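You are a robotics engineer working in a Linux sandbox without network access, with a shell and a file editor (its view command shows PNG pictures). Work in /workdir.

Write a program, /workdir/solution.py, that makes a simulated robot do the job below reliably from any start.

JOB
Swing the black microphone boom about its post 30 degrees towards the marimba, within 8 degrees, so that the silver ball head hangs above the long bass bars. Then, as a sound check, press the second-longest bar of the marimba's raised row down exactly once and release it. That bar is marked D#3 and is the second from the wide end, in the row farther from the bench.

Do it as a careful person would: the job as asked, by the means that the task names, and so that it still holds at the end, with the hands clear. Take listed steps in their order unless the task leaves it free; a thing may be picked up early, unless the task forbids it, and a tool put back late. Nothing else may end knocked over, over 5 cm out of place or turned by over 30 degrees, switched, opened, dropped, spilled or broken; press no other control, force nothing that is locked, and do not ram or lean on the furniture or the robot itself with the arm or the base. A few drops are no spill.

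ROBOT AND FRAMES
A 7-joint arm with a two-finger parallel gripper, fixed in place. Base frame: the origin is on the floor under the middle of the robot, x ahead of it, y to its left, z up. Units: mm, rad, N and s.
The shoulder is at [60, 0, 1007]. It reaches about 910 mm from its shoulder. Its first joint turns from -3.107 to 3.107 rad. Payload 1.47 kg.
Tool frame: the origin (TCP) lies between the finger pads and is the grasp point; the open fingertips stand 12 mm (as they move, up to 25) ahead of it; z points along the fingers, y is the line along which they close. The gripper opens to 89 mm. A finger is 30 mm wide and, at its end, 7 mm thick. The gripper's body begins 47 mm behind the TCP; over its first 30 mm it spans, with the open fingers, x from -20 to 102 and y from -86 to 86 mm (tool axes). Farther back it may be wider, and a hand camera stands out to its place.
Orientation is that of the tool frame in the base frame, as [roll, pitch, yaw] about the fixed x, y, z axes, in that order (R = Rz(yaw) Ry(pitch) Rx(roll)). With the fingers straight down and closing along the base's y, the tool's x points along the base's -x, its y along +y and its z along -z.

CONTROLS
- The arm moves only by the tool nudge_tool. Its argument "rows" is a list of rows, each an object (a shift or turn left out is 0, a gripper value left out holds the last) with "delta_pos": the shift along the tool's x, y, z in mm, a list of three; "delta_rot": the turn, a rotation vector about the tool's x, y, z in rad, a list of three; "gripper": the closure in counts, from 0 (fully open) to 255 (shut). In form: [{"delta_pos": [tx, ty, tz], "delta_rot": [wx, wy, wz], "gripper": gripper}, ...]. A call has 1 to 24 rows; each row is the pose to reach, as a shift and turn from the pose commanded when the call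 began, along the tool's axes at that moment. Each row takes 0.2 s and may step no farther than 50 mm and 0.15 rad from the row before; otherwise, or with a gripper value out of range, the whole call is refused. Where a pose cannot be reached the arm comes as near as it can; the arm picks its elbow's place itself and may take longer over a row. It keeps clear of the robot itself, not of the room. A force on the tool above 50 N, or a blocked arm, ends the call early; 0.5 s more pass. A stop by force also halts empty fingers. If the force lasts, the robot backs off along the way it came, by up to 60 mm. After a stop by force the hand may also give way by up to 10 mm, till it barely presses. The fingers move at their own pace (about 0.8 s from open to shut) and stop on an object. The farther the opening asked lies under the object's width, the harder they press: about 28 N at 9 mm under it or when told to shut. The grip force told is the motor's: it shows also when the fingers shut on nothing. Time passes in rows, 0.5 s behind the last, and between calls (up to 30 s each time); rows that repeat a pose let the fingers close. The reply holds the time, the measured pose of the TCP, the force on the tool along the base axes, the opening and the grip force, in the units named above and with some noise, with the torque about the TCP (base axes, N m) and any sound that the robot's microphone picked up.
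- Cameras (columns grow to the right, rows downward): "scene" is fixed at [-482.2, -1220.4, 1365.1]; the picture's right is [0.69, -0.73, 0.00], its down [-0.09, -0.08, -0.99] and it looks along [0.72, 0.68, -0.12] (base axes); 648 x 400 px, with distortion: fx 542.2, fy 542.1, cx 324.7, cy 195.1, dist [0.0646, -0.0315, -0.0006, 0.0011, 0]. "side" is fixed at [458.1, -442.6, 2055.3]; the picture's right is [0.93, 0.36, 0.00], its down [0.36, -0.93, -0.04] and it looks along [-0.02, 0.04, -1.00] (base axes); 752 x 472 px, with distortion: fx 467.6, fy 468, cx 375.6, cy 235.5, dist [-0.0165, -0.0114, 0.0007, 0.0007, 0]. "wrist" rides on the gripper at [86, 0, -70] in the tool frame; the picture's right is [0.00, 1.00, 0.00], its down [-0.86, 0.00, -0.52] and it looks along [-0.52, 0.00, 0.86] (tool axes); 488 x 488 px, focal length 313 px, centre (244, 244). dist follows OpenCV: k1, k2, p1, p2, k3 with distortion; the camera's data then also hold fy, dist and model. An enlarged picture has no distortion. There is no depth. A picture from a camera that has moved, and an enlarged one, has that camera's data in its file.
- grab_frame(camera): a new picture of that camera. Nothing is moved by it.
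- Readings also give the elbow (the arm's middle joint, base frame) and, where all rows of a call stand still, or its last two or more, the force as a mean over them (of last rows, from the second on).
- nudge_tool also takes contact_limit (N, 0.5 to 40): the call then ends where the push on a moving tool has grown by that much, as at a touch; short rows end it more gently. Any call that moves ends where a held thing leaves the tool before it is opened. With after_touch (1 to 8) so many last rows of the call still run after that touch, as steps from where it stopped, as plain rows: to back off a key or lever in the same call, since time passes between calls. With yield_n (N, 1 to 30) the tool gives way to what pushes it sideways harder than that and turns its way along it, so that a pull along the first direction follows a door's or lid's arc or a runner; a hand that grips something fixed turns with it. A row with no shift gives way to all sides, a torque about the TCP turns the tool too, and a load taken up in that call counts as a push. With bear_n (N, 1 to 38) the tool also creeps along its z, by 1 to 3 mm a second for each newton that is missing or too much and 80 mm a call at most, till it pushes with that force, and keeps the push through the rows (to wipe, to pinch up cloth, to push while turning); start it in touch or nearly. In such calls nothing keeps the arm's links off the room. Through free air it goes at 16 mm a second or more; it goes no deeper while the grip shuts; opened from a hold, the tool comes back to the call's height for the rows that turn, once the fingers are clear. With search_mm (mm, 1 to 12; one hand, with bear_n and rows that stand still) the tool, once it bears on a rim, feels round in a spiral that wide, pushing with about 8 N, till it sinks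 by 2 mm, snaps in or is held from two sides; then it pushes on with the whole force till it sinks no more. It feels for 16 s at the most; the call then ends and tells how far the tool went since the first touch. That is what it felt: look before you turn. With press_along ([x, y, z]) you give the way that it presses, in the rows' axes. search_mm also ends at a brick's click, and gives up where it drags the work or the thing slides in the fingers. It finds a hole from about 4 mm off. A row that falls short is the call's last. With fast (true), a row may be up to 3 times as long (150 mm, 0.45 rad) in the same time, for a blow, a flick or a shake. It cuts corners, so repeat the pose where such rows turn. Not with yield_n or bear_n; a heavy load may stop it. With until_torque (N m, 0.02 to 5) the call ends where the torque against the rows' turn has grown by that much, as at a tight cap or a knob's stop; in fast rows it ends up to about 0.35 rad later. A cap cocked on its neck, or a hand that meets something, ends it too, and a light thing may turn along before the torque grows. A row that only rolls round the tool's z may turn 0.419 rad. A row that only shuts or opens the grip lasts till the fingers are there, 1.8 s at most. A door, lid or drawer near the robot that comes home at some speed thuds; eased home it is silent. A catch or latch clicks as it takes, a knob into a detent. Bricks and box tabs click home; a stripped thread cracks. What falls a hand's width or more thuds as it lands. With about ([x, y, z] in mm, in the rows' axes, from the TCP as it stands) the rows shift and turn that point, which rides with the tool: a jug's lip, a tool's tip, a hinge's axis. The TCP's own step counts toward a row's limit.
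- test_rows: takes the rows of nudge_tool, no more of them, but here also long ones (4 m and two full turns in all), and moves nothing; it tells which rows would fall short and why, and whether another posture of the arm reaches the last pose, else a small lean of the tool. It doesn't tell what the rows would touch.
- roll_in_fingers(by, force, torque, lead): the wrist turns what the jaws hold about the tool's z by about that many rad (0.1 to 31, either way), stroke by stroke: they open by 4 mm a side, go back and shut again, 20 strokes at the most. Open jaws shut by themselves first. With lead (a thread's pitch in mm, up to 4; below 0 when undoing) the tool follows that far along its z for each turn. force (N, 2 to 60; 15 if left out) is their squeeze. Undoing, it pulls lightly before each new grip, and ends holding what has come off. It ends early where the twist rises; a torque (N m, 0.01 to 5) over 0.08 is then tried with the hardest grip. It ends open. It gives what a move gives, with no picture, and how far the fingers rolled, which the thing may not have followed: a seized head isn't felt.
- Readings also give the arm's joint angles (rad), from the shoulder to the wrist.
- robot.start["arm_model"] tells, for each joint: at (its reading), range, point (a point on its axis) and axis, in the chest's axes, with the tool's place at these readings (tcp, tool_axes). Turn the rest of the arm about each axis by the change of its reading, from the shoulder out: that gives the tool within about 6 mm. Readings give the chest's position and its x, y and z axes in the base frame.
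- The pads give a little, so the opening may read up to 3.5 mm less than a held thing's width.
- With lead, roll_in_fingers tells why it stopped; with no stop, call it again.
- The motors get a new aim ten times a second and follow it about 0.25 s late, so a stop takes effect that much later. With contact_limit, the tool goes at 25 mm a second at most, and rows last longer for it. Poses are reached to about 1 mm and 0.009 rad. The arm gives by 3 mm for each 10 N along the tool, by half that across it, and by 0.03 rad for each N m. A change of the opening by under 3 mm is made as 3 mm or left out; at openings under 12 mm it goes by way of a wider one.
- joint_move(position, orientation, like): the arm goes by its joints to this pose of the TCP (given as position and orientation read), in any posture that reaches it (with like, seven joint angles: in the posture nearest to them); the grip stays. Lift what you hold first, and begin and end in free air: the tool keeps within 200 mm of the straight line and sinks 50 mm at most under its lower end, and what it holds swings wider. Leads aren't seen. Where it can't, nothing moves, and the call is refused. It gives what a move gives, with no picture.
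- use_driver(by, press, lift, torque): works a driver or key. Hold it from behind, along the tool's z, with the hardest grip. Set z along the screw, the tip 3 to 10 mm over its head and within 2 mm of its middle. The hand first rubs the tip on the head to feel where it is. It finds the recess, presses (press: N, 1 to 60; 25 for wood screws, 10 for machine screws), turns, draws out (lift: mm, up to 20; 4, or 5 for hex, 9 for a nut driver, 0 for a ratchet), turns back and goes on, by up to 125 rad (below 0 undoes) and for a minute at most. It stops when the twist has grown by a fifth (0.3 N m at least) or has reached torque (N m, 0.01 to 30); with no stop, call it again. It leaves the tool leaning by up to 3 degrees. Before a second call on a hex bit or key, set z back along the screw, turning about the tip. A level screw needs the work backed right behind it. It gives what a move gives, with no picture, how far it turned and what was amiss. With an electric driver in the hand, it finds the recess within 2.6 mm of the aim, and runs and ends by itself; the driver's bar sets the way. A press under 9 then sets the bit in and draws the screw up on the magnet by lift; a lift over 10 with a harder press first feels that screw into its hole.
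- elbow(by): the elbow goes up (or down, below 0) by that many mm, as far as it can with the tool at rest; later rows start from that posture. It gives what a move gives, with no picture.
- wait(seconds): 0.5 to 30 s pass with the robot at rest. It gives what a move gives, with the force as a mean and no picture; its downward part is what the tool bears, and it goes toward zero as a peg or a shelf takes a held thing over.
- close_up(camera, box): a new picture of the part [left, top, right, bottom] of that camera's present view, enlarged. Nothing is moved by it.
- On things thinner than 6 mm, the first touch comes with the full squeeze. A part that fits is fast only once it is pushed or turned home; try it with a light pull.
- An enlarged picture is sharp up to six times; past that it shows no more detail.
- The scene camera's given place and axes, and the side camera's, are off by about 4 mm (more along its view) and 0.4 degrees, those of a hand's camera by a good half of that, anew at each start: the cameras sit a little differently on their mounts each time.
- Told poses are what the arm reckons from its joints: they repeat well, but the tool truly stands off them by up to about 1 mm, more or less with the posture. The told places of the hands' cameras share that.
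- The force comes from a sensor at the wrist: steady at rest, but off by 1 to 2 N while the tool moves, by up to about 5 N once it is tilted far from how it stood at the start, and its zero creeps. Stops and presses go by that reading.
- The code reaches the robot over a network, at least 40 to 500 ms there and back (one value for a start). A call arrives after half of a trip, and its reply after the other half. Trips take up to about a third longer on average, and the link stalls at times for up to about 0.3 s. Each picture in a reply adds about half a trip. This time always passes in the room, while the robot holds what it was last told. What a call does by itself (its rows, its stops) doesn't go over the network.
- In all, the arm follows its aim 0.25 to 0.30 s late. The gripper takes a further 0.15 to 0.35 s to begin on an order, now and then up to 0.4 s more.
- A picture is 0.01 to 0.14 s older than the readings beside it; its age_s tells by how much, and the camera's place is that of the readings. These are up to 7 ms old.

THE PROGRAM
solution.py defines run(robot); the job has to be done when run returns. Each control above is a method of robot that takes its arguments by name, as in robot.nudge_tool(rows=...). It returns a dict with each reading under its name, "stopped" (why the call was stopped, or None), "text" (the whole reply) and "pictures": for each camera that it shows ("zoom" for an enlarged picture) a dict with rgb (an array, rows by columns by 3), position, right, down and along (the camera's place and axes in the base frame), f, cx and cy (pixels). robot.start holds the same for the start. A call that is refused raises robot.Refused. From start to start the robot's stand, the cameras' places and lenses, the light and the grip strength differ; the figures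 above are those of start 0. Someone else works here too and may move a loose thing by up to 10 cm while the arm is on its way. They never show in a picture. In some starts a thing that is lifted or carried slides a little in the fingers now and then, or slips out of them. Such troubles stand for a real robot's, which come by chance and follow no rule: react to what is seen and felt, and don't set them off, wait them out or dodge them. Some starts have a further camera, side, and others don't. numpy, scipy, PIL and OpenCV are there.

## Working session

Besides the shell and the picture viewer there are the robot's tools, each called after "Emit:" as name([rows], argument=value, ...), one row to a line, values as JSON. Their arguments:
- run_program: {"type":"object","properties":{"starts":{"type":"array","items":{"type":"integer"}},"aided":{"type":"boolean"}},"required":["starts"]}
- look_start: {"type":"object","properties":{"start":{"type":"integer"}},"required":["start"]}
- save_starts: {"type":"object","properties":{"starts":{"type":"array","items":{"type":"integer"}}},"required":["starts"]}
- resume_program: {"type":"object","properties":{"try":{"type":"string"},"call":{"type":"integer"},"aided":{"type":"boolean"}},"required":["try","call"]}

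Start 0 reads:
t: 0.0
position: [129.3, -293.6, 1284.8]
orientation: [-3.141, -0.002, -3.141]
contact_force: [0.0, 0.0, 0.0]
torque: [0.0, 0.0, 0.0]
width: 88.9
gripper_force: 0.0
joint angles: [-1.358, -0.312, 0.014, 1.393, 0.003, 2.061, 1.798]
elbow: [52.1, 38.8, 1302.0]
chest position: [-0.0, -0.0, 1006.9]
chest axes: [[1.0, -0.0004, 0.0], [0.0004, 1.0, 0.0], [0.0, 0.0, 1.0]]
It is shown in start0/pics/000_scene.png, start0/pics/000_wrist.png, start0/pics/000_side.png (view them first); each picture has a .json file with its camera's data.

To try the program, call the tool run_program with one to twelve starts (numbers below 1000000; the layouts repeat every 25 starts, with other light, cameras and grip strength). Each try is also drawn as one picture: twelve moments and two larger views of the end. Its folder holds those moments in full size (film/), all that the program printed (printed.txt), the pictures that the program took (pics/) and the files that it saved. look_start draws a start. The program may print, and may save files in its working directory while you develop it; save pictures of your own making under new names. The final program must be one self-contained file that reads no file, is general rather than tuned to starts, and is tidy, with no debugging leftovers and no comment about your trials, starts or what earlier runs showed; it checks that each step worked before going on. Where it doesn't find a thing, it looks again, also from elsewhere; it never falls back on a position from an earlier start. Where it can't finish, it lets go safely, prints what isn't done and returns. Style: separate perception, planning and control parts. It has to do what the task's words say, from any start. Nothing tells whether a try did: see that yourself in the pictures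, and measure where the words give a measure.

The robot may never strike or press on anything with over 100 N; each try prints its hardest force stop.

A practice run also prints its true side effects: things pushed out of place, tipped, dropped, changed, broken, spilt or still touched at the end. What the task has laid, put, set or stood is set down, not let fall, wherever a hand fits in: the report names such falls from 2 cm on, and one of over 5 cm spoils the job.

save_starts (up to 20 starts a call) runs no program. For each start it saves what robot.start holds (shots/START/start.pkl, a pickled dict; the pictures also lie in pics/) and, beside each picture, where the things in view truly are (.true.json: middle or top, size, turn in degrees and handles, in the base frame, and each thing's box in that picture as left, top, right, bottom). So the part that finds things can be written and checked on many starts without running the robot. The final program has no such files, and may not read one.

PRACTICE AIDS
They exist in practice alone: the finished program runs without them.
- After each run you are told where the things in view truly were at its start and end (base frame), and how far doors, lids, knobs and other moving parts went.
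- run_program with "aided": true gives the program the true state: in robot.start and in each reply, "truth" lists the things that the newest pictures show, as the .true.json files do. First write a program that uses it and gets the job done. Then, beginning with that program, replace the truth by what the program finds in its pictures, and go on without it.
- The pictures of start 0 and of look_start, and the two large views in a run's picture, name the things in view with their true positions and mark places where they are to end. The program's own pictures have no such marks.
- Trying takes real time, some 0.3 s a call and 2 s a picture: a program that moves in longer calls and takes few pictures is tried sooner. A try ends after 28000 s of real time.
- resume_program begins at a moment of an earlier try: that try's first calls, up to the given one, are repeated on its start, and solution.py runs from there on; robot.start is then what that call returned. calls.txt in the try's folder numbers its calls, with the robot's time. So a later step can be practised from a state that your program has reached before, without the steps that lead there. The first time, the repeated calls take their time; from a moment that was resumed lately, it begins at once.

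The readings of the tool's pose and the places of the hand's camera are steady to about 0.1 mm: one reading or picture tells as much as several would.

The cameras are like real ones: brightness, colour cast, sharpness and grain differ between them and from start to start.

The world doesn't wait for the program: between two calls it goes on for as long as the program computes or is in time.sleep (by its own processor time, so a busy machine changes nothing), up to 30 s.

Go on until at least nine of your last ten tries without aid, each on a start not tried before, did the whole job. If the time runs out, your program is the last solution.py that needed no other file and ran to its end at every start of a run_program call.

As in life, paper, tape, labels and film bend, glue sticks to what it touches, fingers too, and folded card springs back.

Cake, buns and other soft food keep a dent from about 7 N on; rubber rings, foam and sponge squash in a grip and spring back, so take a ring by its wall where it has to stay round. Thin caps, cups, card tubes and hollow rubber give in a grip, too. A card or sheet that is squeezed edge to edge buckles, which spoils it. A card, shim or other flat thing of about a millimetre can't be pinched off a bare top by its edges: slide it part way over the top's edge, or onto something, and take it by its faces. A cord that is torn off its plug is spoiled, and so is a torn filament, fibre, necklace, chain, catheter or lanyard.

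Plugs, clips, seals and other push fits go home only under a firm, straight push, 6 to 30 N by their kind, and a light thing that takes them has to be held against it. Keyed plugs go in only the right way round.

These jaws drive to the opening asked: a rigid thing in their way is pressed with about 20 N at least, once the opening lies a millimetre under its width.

```bash
cd /workdir; ls -laR . | head -50; cat start0/pics/*.json
```

```text
.:
total 16
drwxr-xr-x  4 agent agent 4096 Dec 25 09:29 .
drwxr-xr-x 22 root  root  4096 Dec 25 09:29 ..
drwxr-xr-x  2 agent agent 4096 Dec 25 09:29 pics
drwxr-xr-x  3 agent agent 4096 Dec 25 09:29 start0

./pics:
total 8
drwxr-xr-x 2 agent agent 4096 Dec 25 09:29 .
drwxr-xr-x 4 agent agent 4096 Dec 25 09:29 ..

./start0:
total 12
drwxr-xr-x 3 agent agent 4096 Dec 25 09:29 .
drwxr-xr-x 4 agent agent 4096 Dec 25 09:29 ..
drwxr-xr-x 2 agent agent 4096 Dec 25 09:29 pics

./start0/pics:
total 1108
drwxr-xr-x 2 agent agent   4096 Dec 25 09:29 .
drwxr-xr-x 3 agent agent   4096 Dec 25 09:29 ..
-rw-r--r-- 1 agent agent    277 Jan  1  1970 000_scene.json
-rw-r--r-- 1 agent agent 321577 Jan  1  1970 000_scene.png
-rw-r--r-- 1 agent agent    274 Jan  1  1970 000_side.json
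-rw-r--r-- 1 agent agent 492070 Jan  1  1970 000_side.png
-rw-r--r-- 1 agent agent    190 Jan  1  1970 000_wrist.json
-rw-r--r-- 1 agent agent 291574 Jan  1  1970 000_wrist.png
{"position": [-482.2, -1220.4, 1365.1], "right": [0.688, -0.7257, 0.0], "down": [-0.0866, -0.0821, -0.9928], "along": [0.7205, 0.6831, -0.1194], "f": 542.2, "cx": 324.7, "cy": 195.1, "fy": 542.1, "dist": [0.0646, -0.0315, -0.0006, 0.0011, 0], "model": "radial", "age_s": 0.025}{"position": [458.1, -442.6, 2055.3], "right": [0.9332, 0.3592, 0.0], "down": [0.3589, -0.9323, -0.0448], "along": [-0.0161, 0.0418, -0.999], "f": 467.6, "cx": 375.6, "cy": 235.5, "fy": 468.0, "dist": [-0.0165, -0.0114, 0.0007, 0.0007, 0], "model": "radial", "age_s": 0.017}{"position": [44.4, -293.5, 1355.6], "right": [-0.0011, 1.0, -0.0], "down": [0.8559, 0.001, 0.5172], "along": [0.5172, 0.0006, -0.8559], "f": 312.8, "cx": 244.0, "cy": 244.0, "age_s": 0.046}
```

View /workdir/start0/pics/000_scene.png

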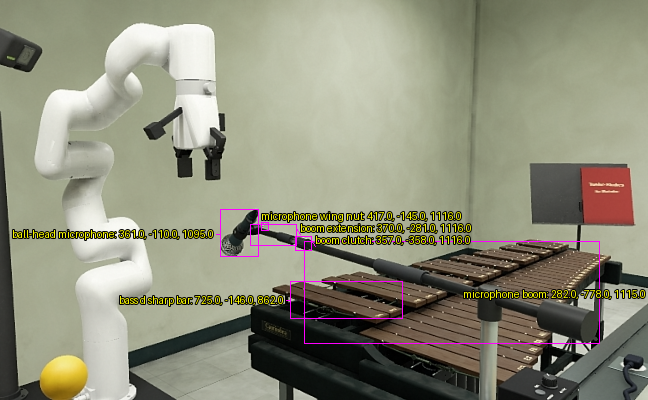

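View /workdir/start0/pics/000_wrist.png

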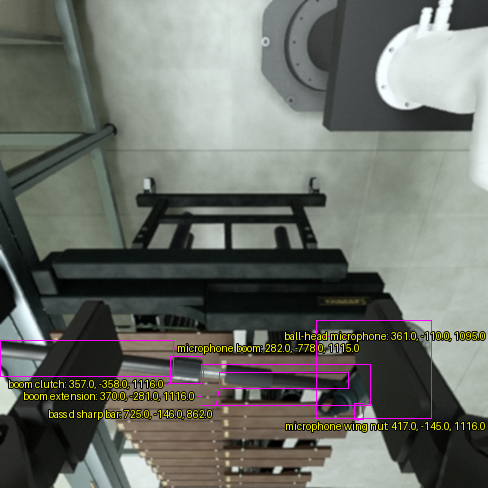

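View /workdir/start0/pics/000_side.png

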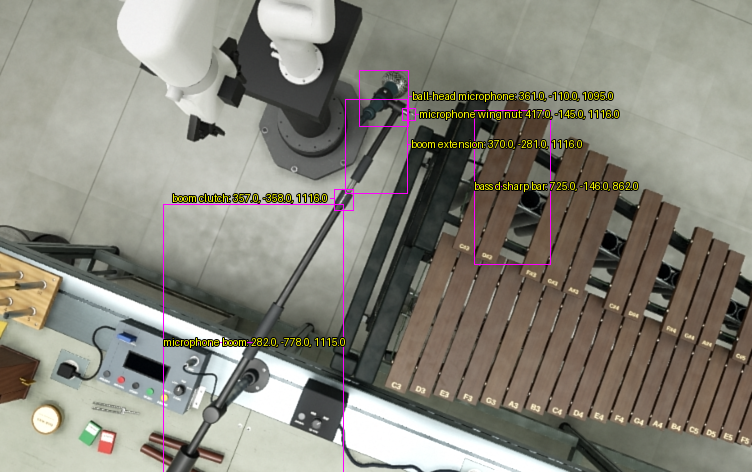

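Emit:
save_starts(starts=[0,1,2,3,4,5,6,7,8,9,10,11,12])

```text
shots/0: start.pkl, pics/000_scene.true.json, pics/000_wrist.true.json, pics/000_side.true.json
shots/1: start.pkl, pics/000_scene.true.json, pics/000_wrist.true.json, pics/000_side.true.json
shots/2: start.pkl, pics/000_scene.true.json, pics/000_wrist.true.json, pics/000_side.true.json
shots/3: start.pkl, pics/000_scene.true.json, pics/000_wrist.true.json, pics/000_side.true.json
shots/4: start.pkl, pics/000_scene.true.json, pics/000_wrist.true.json, pics/000_side.true.json
shots/5: start.pkl, pics/000_scene.true.json, pics/000_wrist.true.json, pics/000_side.true.json
shots/6: start.pkl, pics/000_scene.true.json, pics/000_wrist.true.json, pics/000_side.true.json
shots/7: start.pkl, pics/000_scene.true.json, pics/000_wrist.true.json, pics/000_side.true.json
shots/8: start.pkl, pics/000_scene.true.json, pics/000_wrist.true.json, pics/000_side.true.json
shots/9: start.pkl, pics/000_scene.true.json, pics/000_wrist.true.json, pics/000_side.true.json
shots/10: start.pkl, pics/000_scene.true.json, pics/000_wrist.true.json, pics/000_side.true.json
shots/11: start.pkl, pics/000_scene.true.json, pics/000_wrist.true.json, pics/000_side.true.json
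shots/12: start.pkl, pics/000_scene.true.json, pics/000_wrist.true.json, pics/000_side.true.json
```

```bash
cd /workdir; ls -R shots | head -40; for f in shots/0/pics/*.true.json; do echo $f; cat $f; echo; done; nproc; python3 -V; python3 -c "import cv2, scipy, numpy; print(cv2.__version__, scipy.__version__, numpy.__version__)"; pip list 2>/dev/null
```

```text
shots:
0
1
10
11
12
2
3
4
5
6
7
8
9

shots/0:
pics
start.pkl

shots/0/pics:
000_scene.json
000_scene.png
000_scene.true.json
000_side.json
000_side.png
000_side.true.json
000_wrist.json
000_wrist.png
000_wrist.true.json

shots/1:
pics
start.pkl

shots/1/pics:
000_scene.json
000_scene.png
000_scene.true.json
000_side.json
000_side.png
shots/0/pics/000_scene.true.json
{"time_s": 0.0, "things": [{"name": "microphone boom", "centre": [282.0, -778.0, 1115.0], "handles": [[303.0, -663.0, 1116.0]], "moves": "turns", "axis": [0.0, 0.0, -1.0], "pivot": [270.0, -850.0, 1116.0], "now": 25.0, "shut_open": [0.0, 100.0], "box": [304, 241, 599, 343]}, {"name": "bass d sharp bar", "centre": [725.0, -146.0, 862.0], "moves": "slides", "axis": [0.0, 0.0, -1.0], "now": -0.0, "shut_open": [0.0, 5.0], "box": [290, 281, 402, 318]}, {"name": "boom clutch", "centre": [357.0, -358.0, 1116.0], "handles": [[357.0, -358.0, 1116.0]], "moves": "turns", "axis": [0.17, 0.98, 0.0], "pivot": [357.0, -358.0, 1116.0], "now": 0.0, "shut_open": [0.0, 90.0], "box": [295, 236, 311, 250]}, {"name": "boom extension", "centre": [370.0, -281.0, 1116.0], "handles": [[369.0, -287.0, 1116.0]], "moves": "slides", "axis": [0.17, 0.98, 0.0], "now": -0.0, "shut_open": [0.0, 200.0], "box": [250, 224, 296, 245]}, {"name": "ball-head microphone", "centre": [361.0, -110.0, 1095.0], "handles": [[350.0, -168.0, 1145.0]], "moves": "turns", "axis": [-0.98, 0.17, 0.0],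 "pivot": [356.0, -134.0, 1116.0], "now": 40.0, "shut_open": [0.0, 70.0], "box": [220, 209, 258, 256]}, {"name": "microphone wing nut", "centre": [417.0, -145.0, 1116.0], "handles": [[425.0, -146.0, 1116.0]], "moves": "turns", "axis": [0.98, -0.17, 0.0], "pivot": [405.0, -143.0, 1116.0], "now": -0.0, "shut_open": [0.0, 90.0], "box": [261, 222, 268, 230]}]}
shots/0/pics/000_side.true.json
{"time_s": 0.0, "things": [{"name": "microphone boom", "centre": [282.0, -778.0, 1115.0], "handles": [[303.0, -663.0, 1116.0]], "moves": "turns", "axis": [0.0, 0.0, -1.0], "pivot": [270.0, -850.0, 1116.0], "now": 25.0, "shut_open": [0.0, 100.0], "box": [163, 204, 343, 478]}, {"name": "bass d sharp bar", "centre": [725.0, -146.0, 862.0], "moves": "slides", "axis": [0.0, 0.0, -1.0], "now": -0.0, "shut_open": [0.0, 5.0], "box": [474, 110, 550, 264]}, {"name": "boom clutch", "centre": [357.0, -358.0, 1116.0], "handles": [[357.0, -358.0, 1116.0]], "moves": "turns", "axis": [0.17, 0.98, 0.0], "pivot": [357.0, -358.0, 1116.0], "now": 0.0, "shut_open": [0.0, 90.0], "box": [334, 189, 353, 210]}, {"name": "boom extension", "centre": [370.0, -281.0, 1116.0], "handles": [[369.0, -287.0, 1116.0]], "moves": "slides", "axis": [0.17, 0.98, 0.0], "now": -0.0, "shut_open": [0.0, 200.0], "box": [345, 99, 407, 193]}, {"name": "ball-head microphone", "centre": [361.0, -110.0, 1095.0], "handles": [[350.0, -168.0, 1145.0]], "moves": "turns", "axis": [-0.98, 0.17, 0.0], "pivot": [356.0, -134.0, 1116.0], "now": 40.0, "shut_open": [0.0, 70.0], "box": [359, 70, 408, 126]}, {"name": "microphone wing nut", "centre": [417.0, -145.0, 1116.0], "handles": [[425.0, -146.0, 1116.0]], "moves": "turns", "axis": [0.98, -0.17, 0.0], "pivot": [405.0, -143.0, 1116.0], "now": -0.0, "shut_open": [0.0, 90.0], "box": [402, 108, 415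, 120]}]}
shots/0/pics/000_wrist.true.json
{"time_s": 0.0, "things": [{"name": "microphone boom", "centre": [282.0, -778.0, 1115.0], "handles": [[303.0, -663.0, 1116.0]], "moves": "turns", "axis": [0.0, 0.0, -1.0], "pivot": [270.0, -850.0, 1116.0], "now": 25.0, "shut_open": [0.0, 100.0], "box": [0, 340, 173, 376]}, {"name": "bass d sharp bar", "centre": [725.0, -146.0, 862.0], "moves": "slides", "axis": [0.0, 0.0, -1.0], "now": -0.0, "shut_open": [0.0, 5.0], "box": [219, 372, 348, 388]}, {"name": "boom clutch", "centre": [357.0, -358.0, 1116.0], "handles": [[357.0, -358.0, 1116.0]], "moves": "turns", "axis": [0.17, 0.98, 0.0], "pivot": [357.0, -358.0, 1116.0], "now": 0.0, "shut_open": [0.0, 90.0], "box": [170, 356, 203, 383]}, {"name": "boom extension", "centre": [370.0, -281.0, 1116.0], "handles": [[369.0, -287.0, 1116.0]], "moves": "slides", "axis": [0.17, 0.98, 0.0], "now": -0.0, "shut_open": [0.0, 200.0], "box": [201, 364, 370, 405]}, {"name": "ball-head microphone", "centre": [361.0, -110.0, 1095.0], "handles": [[350.0, -168.0, 1145.0]], "moves": "turns", "axis": [-0.98, 0.17, 0.0], "pivot": [356.0, -134.0, 1116.0], "now": 40.0, "shut_open": [0.0, 70.0], "box": [316, 320, 431, 418]}, {"name": "microphone wing nut", "centre": [417.0, -145.0, 1116.0], "handles": [[425.0, -146.0, 1116.0]], "moves": "turns", "axis": [0.98, -0.17, 0.0], "pivot": [405.0, -143.0, 1116.0], "now": -0.0, "shut_open": [0.0, 90.0], "box": [354, 403, 363, 419]}]}
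2
Python 3.13.15
4.12.0 1.16.1 2.3.5
```

Emit:
save_starts(starts=[13,14,15,16,17,18,19,20,21,22,23,24])

```text
shots/13: start.pkl, pics/000_scene.true.json, pics/000_wrist.true.json, pics/000_side.true.json
shots/14: start.pkl, pics/000_scene.true.json, pics/000_wrist.true.json, pics/000_side.true.json
shots/15: start.pkl, pics/000_scene.true.json, pics/000_wrist.true.json, pics/000_side.true.json
shots/16: start.pkl, pics/000_scene.true.json, pics/000_wrist.true.json, pics/000_side.true.json
shots/17: start.pkl, pics/000_scene.true.json, pics/000_wrist.true.json, pics/000_side.true.json
shots/18: start.pkl, pics/000_scene.true.json, pics/000_wrist.true.json, pics/000_side.true.json
shots/19: start.pkl, pics/000_scene.true.json, pics/000_wrist.true.json, pics/000_side.true.json
shots/20: start.pkl, pics/000_scene.true.json, pics/000_wrist.true.json, pics/000_side.true.json
shots/21: start.pkl, pics/000_scene.true.json, pics/000_wrist.true.json, pics/000_side.true.json
shots/22: start.pkl, pics/000_scene.true.json, pics/000_wrist.true.json, pics/000_side.true.json
shots/23: start.pkl, pics/000_scene.true.json, pics/000_wrist.true.json, pics/000_side.true.json
shots/24: start.pkl, pics/000_scene.true.json, pics/000_wrist.true.json, pics/000_side.true.json
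```

```bash
cd /workdir; cat > summ.py <<'E'
import json,pickle,glob,os,numpy as np
for s in sorted(int(x) for x in os.listdir('shots')):
    st=pickle.load(open(f'shots/{s}/start.pkl','rb'))
    T={}
    for f in glob.glob(f'shots/{s}/pics/*.true.json'):
        for t in json.load(open(f))['things']: T[t['name']]=t
    b=T.get('microphone boom'); d=T.get('bass d sharp bar'); c=T.get('boom clutch'); m=T.get('ball-head microphone')
    print(s,list(st['pictures']),st['position'],st['orientation'],'piv',b['pivot'],b['now'],'ax',c['axis'],'cl',c['centre'],'mic',m['centre'],'bar',d and d['centre'], len(T))
st=pickle.load(open(f'shots/0/start.pkl','rb'))
for k,v in st.items():
    if k!='pictures': print(k,v)
for k,v in st['pictures'].items(): print(k,{a:b for a,b in v.items() if a!='rgb'})
E
python3 summ.py
```

```text
0 ['scene', 'wrist', 'side'] [129.3, -293.6, 1284.8] [-3.141, -0.002, -3.141] piv [270.0, -850.0, 1116.0] 25.0 ax [0.17, 0.98, 0.0] cl [357.0, -358.0, 1116.0] mic [361.0, -110.0, 1095.0] bar [725.0, -146.0, 862.0] 6
1 ['scene', 'wrist', 'side'] [242.7, -209.2, 1284.8] [3.142, 0.0, -3.142] piv [863.0, -481.0, 1116.0] 25.0 ax [-0.57, 0.82, 0.0] cl [576.0, -71.0, 1116.0] mic [403.0, 107.0, 1095.0] bar [687.0, 339.0, 862.0] 6
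2 ['scene', 'wrist', 'side'] [299.4, -114.3, 1285.4] [-3.142, 0.002, 3.141] piv [220.0, -850.0, 1116.0] 25.0 ax [0.17, 0.98, 0.0] cl [307.0, -358.0, 1116.0] mic [311.0, -110.0, 1095.0] bar [675.0, -146.0, 862.0] 6Traceback (most recent call last):
  File "/workdir/summ.py", line 8, in <module>
    print(s,list(st['pictures']),st['position'],st['orientation'],'piv',b['pivot'],b['now'],'ax',c['axis'],'cl',c['centre'],'mic',m['centre'],'bar',d and d['centre'], len(T))
                                                                                                                                  ~^^^^^^^^^^
TypeError: 'NoneType' object is not subscriptable
```

```bash
cd /workdir; sed -i "s/'mic',m\['centre'\]/'mic',m and m['centre']/; s/c\['axis'\]/c and c['axis']/; s/c\['centre'\]/c and c['centre']/" summ.py; python3 summ.py
```

```text
0 ['scene', 'wrist', 'side'] [129.3, -293.6, 1284.8] [-3.141, -0.002, -3.141] piv [270.0, -850.0, 1116.0] 25.0 ax [0.17, 0.98, 0.0] cl [357.0, -358.0, 1116.0] mic [361.0, -110.0, 1095.0] bar [725.0, -146.0, 862.0] 6
1 ['scene', 'wrist', 'side'] [242.7, -209.2, 1284.8] [3.142, 0.0, -3.142] piv [863.0, -481.0, 1116.0] 25.0 ax [-0.57, 0.82, 0.0] cl [576.0, -71.0, 1116.0] mic [403.0, 107.0, 1095.0] bar [687.0, 339.0, 862.0] 6
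2 ['scene', 'wrist', 'side'] [299.4, -114.3, 1285.4] [-3.142, 0.002, 3.141] piv [220.0, -850.0, 1116.0] 25.0 ax [0.17, 0.98, 0.0] cl [307.0, -358.0, 1116.0] mic [311.0, -110.0, 1095.0] bar [675.0, -146.0, 862.0] 6
3 ['scene', 'wrist', 'side'] [-1.3, -320.1, 1284.9] [3.141, -0.002, -3.141] piv [270.0, -850.0, 1116.0] 25.0 ax [0.17, 0.98, 0.0] cl [357.0, -358.0, 1116.0] mic None bar [725.0, -146.0, 862.0] 4
4 ['scene', 'wrist', 'side'] [296.3, 121.7, 1284.9] [3.141, 0.002, -3.14] piv [863.0, -481.0, 1116.0] 25.0 ax [-0.57, 0.82, 0.0] cl [576.0, -71.0, 1116.0] mic [403.0, 107.0, 1095.0] bar [687.0, 339.0, 862.0] 6
5 ['scene', 'wrist', 'side'] [220.6, -232.6, 1285.0] [-3.142, 0.0, 3.142] piv [220.0, -850.0, 1116.0] 25.0 ax [0.17, 0.98, 0.0] cl [307.0, -358.0, 1116.0] mic [311.0, -110.0, 1095.0] bar [675.0, -146.0, 862.0] 6
6 ['scene', 'wrist', 'side'] [230.8, -222.3, 1285.0] [3.141, 0.0, -3.142] piv [320.0, -900.0, 1116.0] 25.0 ax [0.17, 0.98, 0.0] cl [407.0, -408.0, 1116.0] mic [411.0, -160.0, 1095.0] bar [775.0, -196.0, 862.0] 6
7 ['scene', 'wrist', 'side'] [282.4, -152.2, 1319.0] [3.141, 0.0, -3.14] piv [863.0, -481.0, 1116.0] 25.0 ax [-0.57, 0.82, 0.0] cl [576.0, -71.0, 1116.0] mic [403.0, 106.0, 1095.0] bar [687.0, 339.0, 862.0] 6
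8 ['scene', 'wrist', 'side'] [302.9, -102.7, 1285.4] [3.14, 0.0, 3.14] piv [270.0, -900.0, 1116.0] 25.0 ax [0.17, 0.98, 0.0] cl [357.0, -408.0, 1116.0] mic [361.0, -160.0, 1095.0] bar [725.0, -196.0, 862.0] 6
9 ['scene', 'wrist', 'side'] [225.8, -227.6, 1285.3] [3.141, 0.0, 3.141] piv [270.0, -850.0, 1116.0] 25.0 ax [0.17, 0.98, 0.0] cl [357.0, -358.0, 1116.0] mic [361.0, -110.0, 1095.0] bar [725.0, -146.0, 862.0] 6
10 ['scene', 'wrist', 'side'] [317.2, 45.8, 1284.6] [-3.142, -0.002, -3.141] piv [863.0, -481.0, 1116.0] 25.0 ax [-0.57, 0.82, 0.0] cl [576.0, -71.0, 1116.0] mic [403.0, 107.0, 1095.0] bar [687.0, 339.0, 862.0] 6
11 ['scene', 'wrist', 'side'] [107.1, -301.6, 1285.2] [-3.14, 0.0, 3.141] piv [220.0, -850.0, 1116.0] 25.0 ax [0.17, 0.98, 0.0] cl [307.0, -358.0, 1116.0] mic [311.0, -110.0, 1095.0] bar [675.0, -146.0, 862.0] 6
12 ['scene', 'wrist', 'side'] [-33.1, -318.6, 1285.1] [-3.142, 0.0, 3.14] piv [320.0, -900.0, 1116.0] 25.0 ax None cl None mic None bar [775.0, -196.0, 862.0] 2
13 ['scene', 'wrist', 'side'] [346.1, 158.1, 1318.6] [3.142, 0.002, 3.142] piv [863.0, -481.0, 1116.0] 25.0 ax [-0.57, 0.82, 0.0] cl [576.0, -71.0, 1116.0] mic [403.0, 106.0, 1095.0] bar [687.0, 339.0, 862.0] 6
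14 ['scene', 'wrist', 'side'] [290.3, -136.0, 1284.2] [-3.14, -0.003, 3.138] piv [220.0, -850.0, 1116.0] 25.0 ax [0.17, 0.98, 0.0] cl [307.0, -358.0, 1116.0] mic [311.0, -110.0, 1095.0] bar [675.0, -146.0, 862.0] 6
15 ['scene', 'wrist', 'side'] [204.3, -246.9, 1285.2] [-3.142, 0.0, -3.142] piv [320.0, -900.0, 1116.0] 25.0 ax [0.17, 0.98, 0.0] cl [407.0, -408.0, 1116.0] mic [411.0, -160.0, 1095.0] bar [775.0, -196.0, 862.0] 6
16 ['scene', 'wrist', 'side'] [270.2, 171.8, 1306.2] [3.142, 0.0, 3.141] piv [863.0, -481.0, 1116.0] 25.0 ax [-0.57, 0.82, 0.0] cl [576.0, -71.0, 1116.0] mic [403.0, 107.0, 1095.0] bar [687.0, 339.0, 862.0] 6
17 ['scene', 'wrist', 'side'] [81.3, -310.1, 1284.9] [3.142, 0.0, 3.14] piv [270.0, -900.0, 1116.0] 25.0 ax [0.17, 0.98, 0.0] cl [357.0, -408.0, 1116.0] mic [361.0, -160.0, 1095.0] bar [725.0, -196.0, 862.0] 6
18 ['scene', 'wrist', 'side'] [95.7, -306.0, 1284.8] [-3.141, 0.0, 3.142] piv [270.0, -850.0, 1116.0] 25.0 ax [0.17, 0.98, 0.0] cl [357.0, -358.0, 1116.0] mic [361.0, -110.0, 1095.0] bar [725.0, -146.0, 862.0] 6
19 ['scene', 'wrist', 'side'] [271.0, 171.1, 1285.2] [3.141, 0.002, -3.141] piv [863.0, -481.0, 1116.0] 25.0 ax [-0.57, 0.82, 0.0] cl [576.0, -71.0, 1116.0] mic [403.0, 107.0, 1095.0] bar [687.0, 339.0, 862.0] 6
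20 ['scene', 'wrist', 'side'] [-15.0, -320.2, 1284.8] [-3.141, 0.0, 3.14] piv [270.0, -900.0, 1116.0] 25.0 ax [0.17, 0.98, 0.0] cl [357.0, -408.0, 1116.0] mic [361.0, -160.0, 1095.0] bar [725.0, -196.0, 862.0] 5
21 ['scene', 'wrist', 'side'] [325.0, 217.3, 1285.3] [-3.141, 0.002, 3.142] piv [863.0, -481.0, 1116.0] 25.0 ax [-0.57, 0.82, 0.0] cl [576.0, -71.0, 1116.0] mic [403.0, 107.0, 1095.0] bar [687.0, 339.0, 862.0] 6
22 ['scene', 'wrist', 'side'] [110.8, -300.4, 1313.6] [-3.142, 0.002, 3.14] piv [270.0, -900.0, 1116.0] 25.0 ax [0.17, 0.98, 0.0] cl [357.0, -408.0, 1116.0] mic [361.0, -160.0, 1095.0] bar [725.0, -196.0, 862.0] 6
23 ['scene', 'wrist', 'side'] [288.7, -210.7, 1285.2] [3.14, 0.002, -3.14] piv [863.0, -481.0, 1116.0] 25.0 ax [-0.57, 0.82, 0.0] cl [576.0, -71.0, 1116.0] mic [403.0, 107.0, 1095.0] bar [687.0, 339.0, 862.0] 6
24 ['scene', 'wrist', 'side'] [299.8, -114.3, 1312.8] [3.142, 0.002, -3.14] piv [270.0, -900.0, 1116.0] 25.0 ax [0.17, 0.98, 0.0] cl [357.0, -408.0, 1116.0] mic [361.0, -160.0, 1095.0] bar [725.0, -196.0, 862.0] 6
stopped None
text t: 0.0
position: [129.3, -293.6, 1284.8]
orientation: [-3.141, -0.002, -3.141]
contact_force: [0.0, 0.0, 0.0]
torque: [0.0, 0.0, 0.0]
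width: 88.9
gripper_force: 0.0
joint angles: [-1.358, -0.312, 0.014, 1.393, 0.003, 2.061, 1.798]
elbow: [52.1, 38.8, 1302.0]
chest position: [-0.0, -0.0, 1006.9]
chest axes: [[1.0, -0.0004, 0.0], [0.0004, 1.0, 0.0], [0.0, 0.0, 1.0]]
t 0.0
position [129.3, -293.6, 1284.8]
orientation [-3.141, -0.002, -3.141]
contact_force [0.0, 0.0, 0.0]
torque [0.0, 0.0, 0.0]
width 88.9
gripper_force 0.0
joint angles [-1.358, -0.312, 0.014, 1.393, 0.003, 2.061, 1.798]
elbow [52.1, 38.8, 1302.0]
chest position [-0.0, -0.0, 1006.9]
chest axes [[1.0, -0.0004, 0.0], [0.0004, 1.0, 0.0], [0.0, 0.0, 1.0]]
arm_model {'at': [-1.35822, -0.31241, 0.01379, 1.39295, 0.00314, 2.06106, 1.79682], 'range': [[-3.05433, 3.05433], [-2.02458, 2.05949], [-3.05433, 3.05433], [-0.05236, 3.15905], [-3.05433, 3.05433], [-1.65806, 3.10669], [-3.05433, 3.05433]], 'point': [[60.0, 0.0, 0.0], [60.0, 0.0, 0.0], [41.0, 88.1, 278.8], [52.2, 39.4, 294.9], [112.6, -219.3, 524.6], [112.6, -219.3, 524.6], [129.6, -293.4, 427.6]], 'axis': [[0.0, 0.0, 1.0], [0.9775, 0.211, 0.0], [-0.0649, 0.3005, 0.9516], [0.9746, 0.2238, -0.0042], [0.1993, -0.8594, 0.4709], [0.9743, 0.2252, -0.0015], [-0.0015, -0.0004, -1.0]], 'slides': [False, False, False, False, False, False, False], 'tcp': [129.4, -293.5, 277.8], 'tool_axes': [[-1.0, -0.001, 0.0015], [-0.001, 1.0, -0.0004], [-0.0015, -0.0004, -1.0]]}
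scene {'position': array([ -482.2, -1220.4,  1365.1]), 'right': array([ 0.688 , -0.7257,  0.    ]), 'down': array([-0.0866, -0.0821, -0.9928]), 'along': array([ 0.7205,  0.6831, -0.1194]), 'f': 542.2, 'cx': 324.7, 'cy': 195.1, 'fy': 542.1, 'dist': array([ 0.0646, -0.0315, -0.0006,  0.0011,  0.    ]), 'model': 'radial', 'age_s': 0.025}
wrist {'position': array([  44.4, -293.5, 1355.6]), 'right': array([-0.0011,  1.    , -0.    ]), 'down': array([0.8559, 0.001 , 0.5172]), 'along': array([ 5.172e-01,  6.000e-04, -8.559e-01]), 'f': 312.8, 'cx': 244.0, 'cy': 244.0, 'age_s': 0.046}
side {'position': array([ 458.1, -442.6, 2055.3]), 'right': array([0.9332, 0.3592, 0.    ]), 'down': array([ 0.3589, -0.9323, -0.0448]), 'along': array([-0.0161,  0.0418, -0.999 ]), 'f': 467.6, 'cx': 375.6, 'cy': 235.5, 'fy': 468.0, 'dist': array([-0.0165, -0.0114,  0.0007,  0.0007,  0.    ]), 'model': 'radial', 'age_s': 0.017}
```

```bash
cd /workdir; mkdir -p view; cat > mont.py <<'E'
import pickle,sys,numpy as np,cv2
cam=sys.argv[1]; out=sys.argv[2]; cols=int(sys.argv[3]); ss=[int(x) for x in sys.argv[4:]]
ims=[]
for s in ss:
    st=pickle.load(open(f'shots/{s}/start.pkl','rb'))
    if cam not in st['pictures']: continue
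    im=st['pictures'][cam]['rgb'][...,::-1].copy()
    cv2.putText(im,str(s),(5,20),0,0.7,(0,255,255),2); ims.append(im)
H=max(i.shape[0] for i in ims);W=max(i.shape[1] for i in ims)
R=-(-len(ims)//cols)
M=np.zeros((R*H,cols*W,3),np.uint8)
for k,i in enumerate(ims): M[k//cols*H:k//cols*H+i.shape[0],k%cols*W:k%cols*W+i.shape[1]]=i
cv2.imwrite(out,M)
E
python3 mont.py scene view/sc1.png 3 0 1 2 3 4 5 6 7 8 9 10 11; python3 mont.py side view/sd1.png 3 0 1 2 3 4 5 6 7 8;  python3 mont.py wrist view/w1.png 4 0 1 2 3 4 5 6 7 8 9 10 11
python3 - <<'E'
import pickle
for s in range(25):
    st=pickle.load(open(f'/workdir/shots/{s}/start.pkl','rb'))
    print(s,st['chest position'],[(k,v['position'].tolist(),v['rgb'].shape[:2],round(v['f'])) for k,v in st['pictures'].items() if k!='wrist'], st['pictures']['wrist']['f'],st['pictures']['wrist']['rgb'].shape)
E
```

```text
0 [-0.0, -0.0, 1006.9] [('scene', [-482.2, -1220.4, 1365.1], (400, 648), 542), ('side', [458.1, -442.6, 2055.3], (472, 752), 468)] 312.8 (488, 488, 3)
1 [0.0, -0.1, 1007.2] [('scene', [1093.8, 717.9, 1339.3], (400, 648), 368), ('side', [658.6, 213.2, 2048.0], (472, 752), 401)] 312.8 (488, 488, 3)
2 [0.3, -0.0, 1007.0] [('scene', [991.9, 288.2, 1301.3], (400, 648), 372), ('side', [597.6, -531.1, 2010.2], (472, 752), 613)] 312.8 (488, 488, 3)
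3 [0.0, -0.0, 1007.2] [('scene', [376.8, -1278.4, 1448.4], (400, 648), 542), ('side', [493.7, -619.3, 2060.2], (472, 752), 469)] 312.8 (488, 488, 3)
4 [-0.1, 0.1, 1007.1] [('scene', [1170.0, 687.5, 1343.7], (400, 648), 384), ('side', [665.8, 270.3, 2001.2], (472, 752), 400)] 312.8 (488, 488, 3)
5 [0.1, 0.2, 1007.2] [('scene', [-488.0, -510.2, 1338.3], (400, 648), 542), ('side', [330.5, -663.7, 1998.5], (472, 752), 433)] 312.8 (488, 488, 3)
6 [0.0, 0.1, 1006.9] [('scene', [1150.0, -989.1, 1392.2], (400, 648), 480), ('side', [600.8, -694.8, 2006.3], (472, 752), 506)] 312.8 (488, 488, 3)
7 [-0.3, 0.1, 1007.0] [('scene', [1389.1, -461.8, 1420.4], (400, 648), 542), ('side', [845.7, -124.8, 2034.6], (472, 752), 479)] 312.8 (488, 488, 3)
8 [-0.1, -0.1, 1006.9] [('scene', [-414.9, -461.8, 1460.4], (400, 648), 534), ('side', [632.6, -524.1, 2023.7], (472, 752), 601)] 312.8 (488, 488, 3)
9 [-0.1, 0.0, 1007.1] [('scene', [-346.0, -778.6, 1393.6], (400, 648), 542), ('side', [581.9, -541.9, 2027.1], (472, 752), 618)] 312.8 (488, 488, 3)
10 [-0.1, -0.1, 1007.1] [('scene', [1531.7, 2.0, 1278.7], (400, 648), 466), ('side', [589.6, 273.3, 1999.3], (472, 752), 366)] 312.8 (488, 488, 3)
11 [-0.1, -0.1, 1006.9] [('scene', [1065.3, -921.3, 1372.4], (400, 648), 470), ('side', [496.7, -514.6, 2031.6], (472, 752), 618)] 312.8 (488, 488, 3)
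12 [0.1, 0.2, 1007.0] [('scene', [1252.0, -726.5, 1473.7], (400, 648), 422), ('side', [523.5, -493.3, 2118.5], (472, 752), 484)] 312.8 (488, 488, 3)
13 [0.1, 0.1, 1006.9] [('scene', [1421.6, -380.6, 1409.3], (400, 648), 542), ('side', [663.9, -245.0, 2018.3], (472, 752), 405)] 312.8 (488, 488, 3)
14 [-0.0, 0.0, 1006.9] [('scene', [953.9, 294.0, 1403.7], (400, 648), 352), ('side', [725.4, -330.7, 1984.6], (472, 752), 448)] 312.8 (488, 488, 3)
15 [0.1, -0.1, 1007.0] [('scene', [1320.4, -750.9, 1282.7], (400, 648), 435), ('side', [689.7, -619.1, 2010.1], (472, 752), 610)] 312.8 (488, 488, 3)
16 [-0.0, -0.1, 1007.2] [('scene', [1459.6, -302.6, 1388.9], (400, 648), 532), ('side', [624.3, -78.5, 2045.8], (472, 752), 366)] 312.8 (488, 488, 3)
17 [-0.0, -0.1, 1007.0] [('scene', [960.7, -1092.1, 1451.7], (400, 648), 528), ('side', [760.2, -419.2, 2001.6], (472, 752), 468)] 312.8 (488, 488, 3)
18 [-0.1, 0.0, 1006.8] [('scene', [1268.9, -677.8, 1304.3], (400, 648), 428), ('side', [615.7, -441.2, 2043.9], (472, 752), 552)] 312.8 (488, 488, 3)
19 [-0.0, 0.0, 1007.0] [('scene', [1776.0, -407.6, 1496.4], (400, 648), 542), ('side', [621.3, -137.2, 2039.8], (472, 752), 395)] 312.8 (488, 488, 3)
20 [-0.0, -0.2, 1007.1] [('scene', [334.9, -1330.0, 1443.6], (400, 648), 542), ('side', [330.0, -509.2, 2101.4], (472, 752), 457)] 312.8 (488, 488, 3)
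21 [0.0, -0.0, 1007.2] [('scene', [913.0, 825.4, 1329.5], (400, 648), 368), ('side', [939.9, -26.6, 1996.0], (472, 752), 618)] 312.8 (488, 488, 3)
22 [-0.0, 0.0, 1007.0] [('scene', [1295.7, -536.9, 1390.1], (400, 648), 402), ('side', [700.6, -634.6, 1990.7], (472, 752), 596)] 312.8 (488, 488, 3)
23 [-0.1, -0.1, 1007.1] [('scene', [1051.9, -856.3, 1309.2], (400, 648), 542), ('side', [861.2, 52.3, 2038.2], (472, 752), 537)] 312.8 (488, 488, 3)
24 [0.0, -0.0, 1006.9] [('scene', [1319.4, -514.2, 1328.4], (400, 648), 407), ('side', [710.0, -598.8, 1989.9], (472, 752), 615)] 312.8 (488, 488, 3)
```

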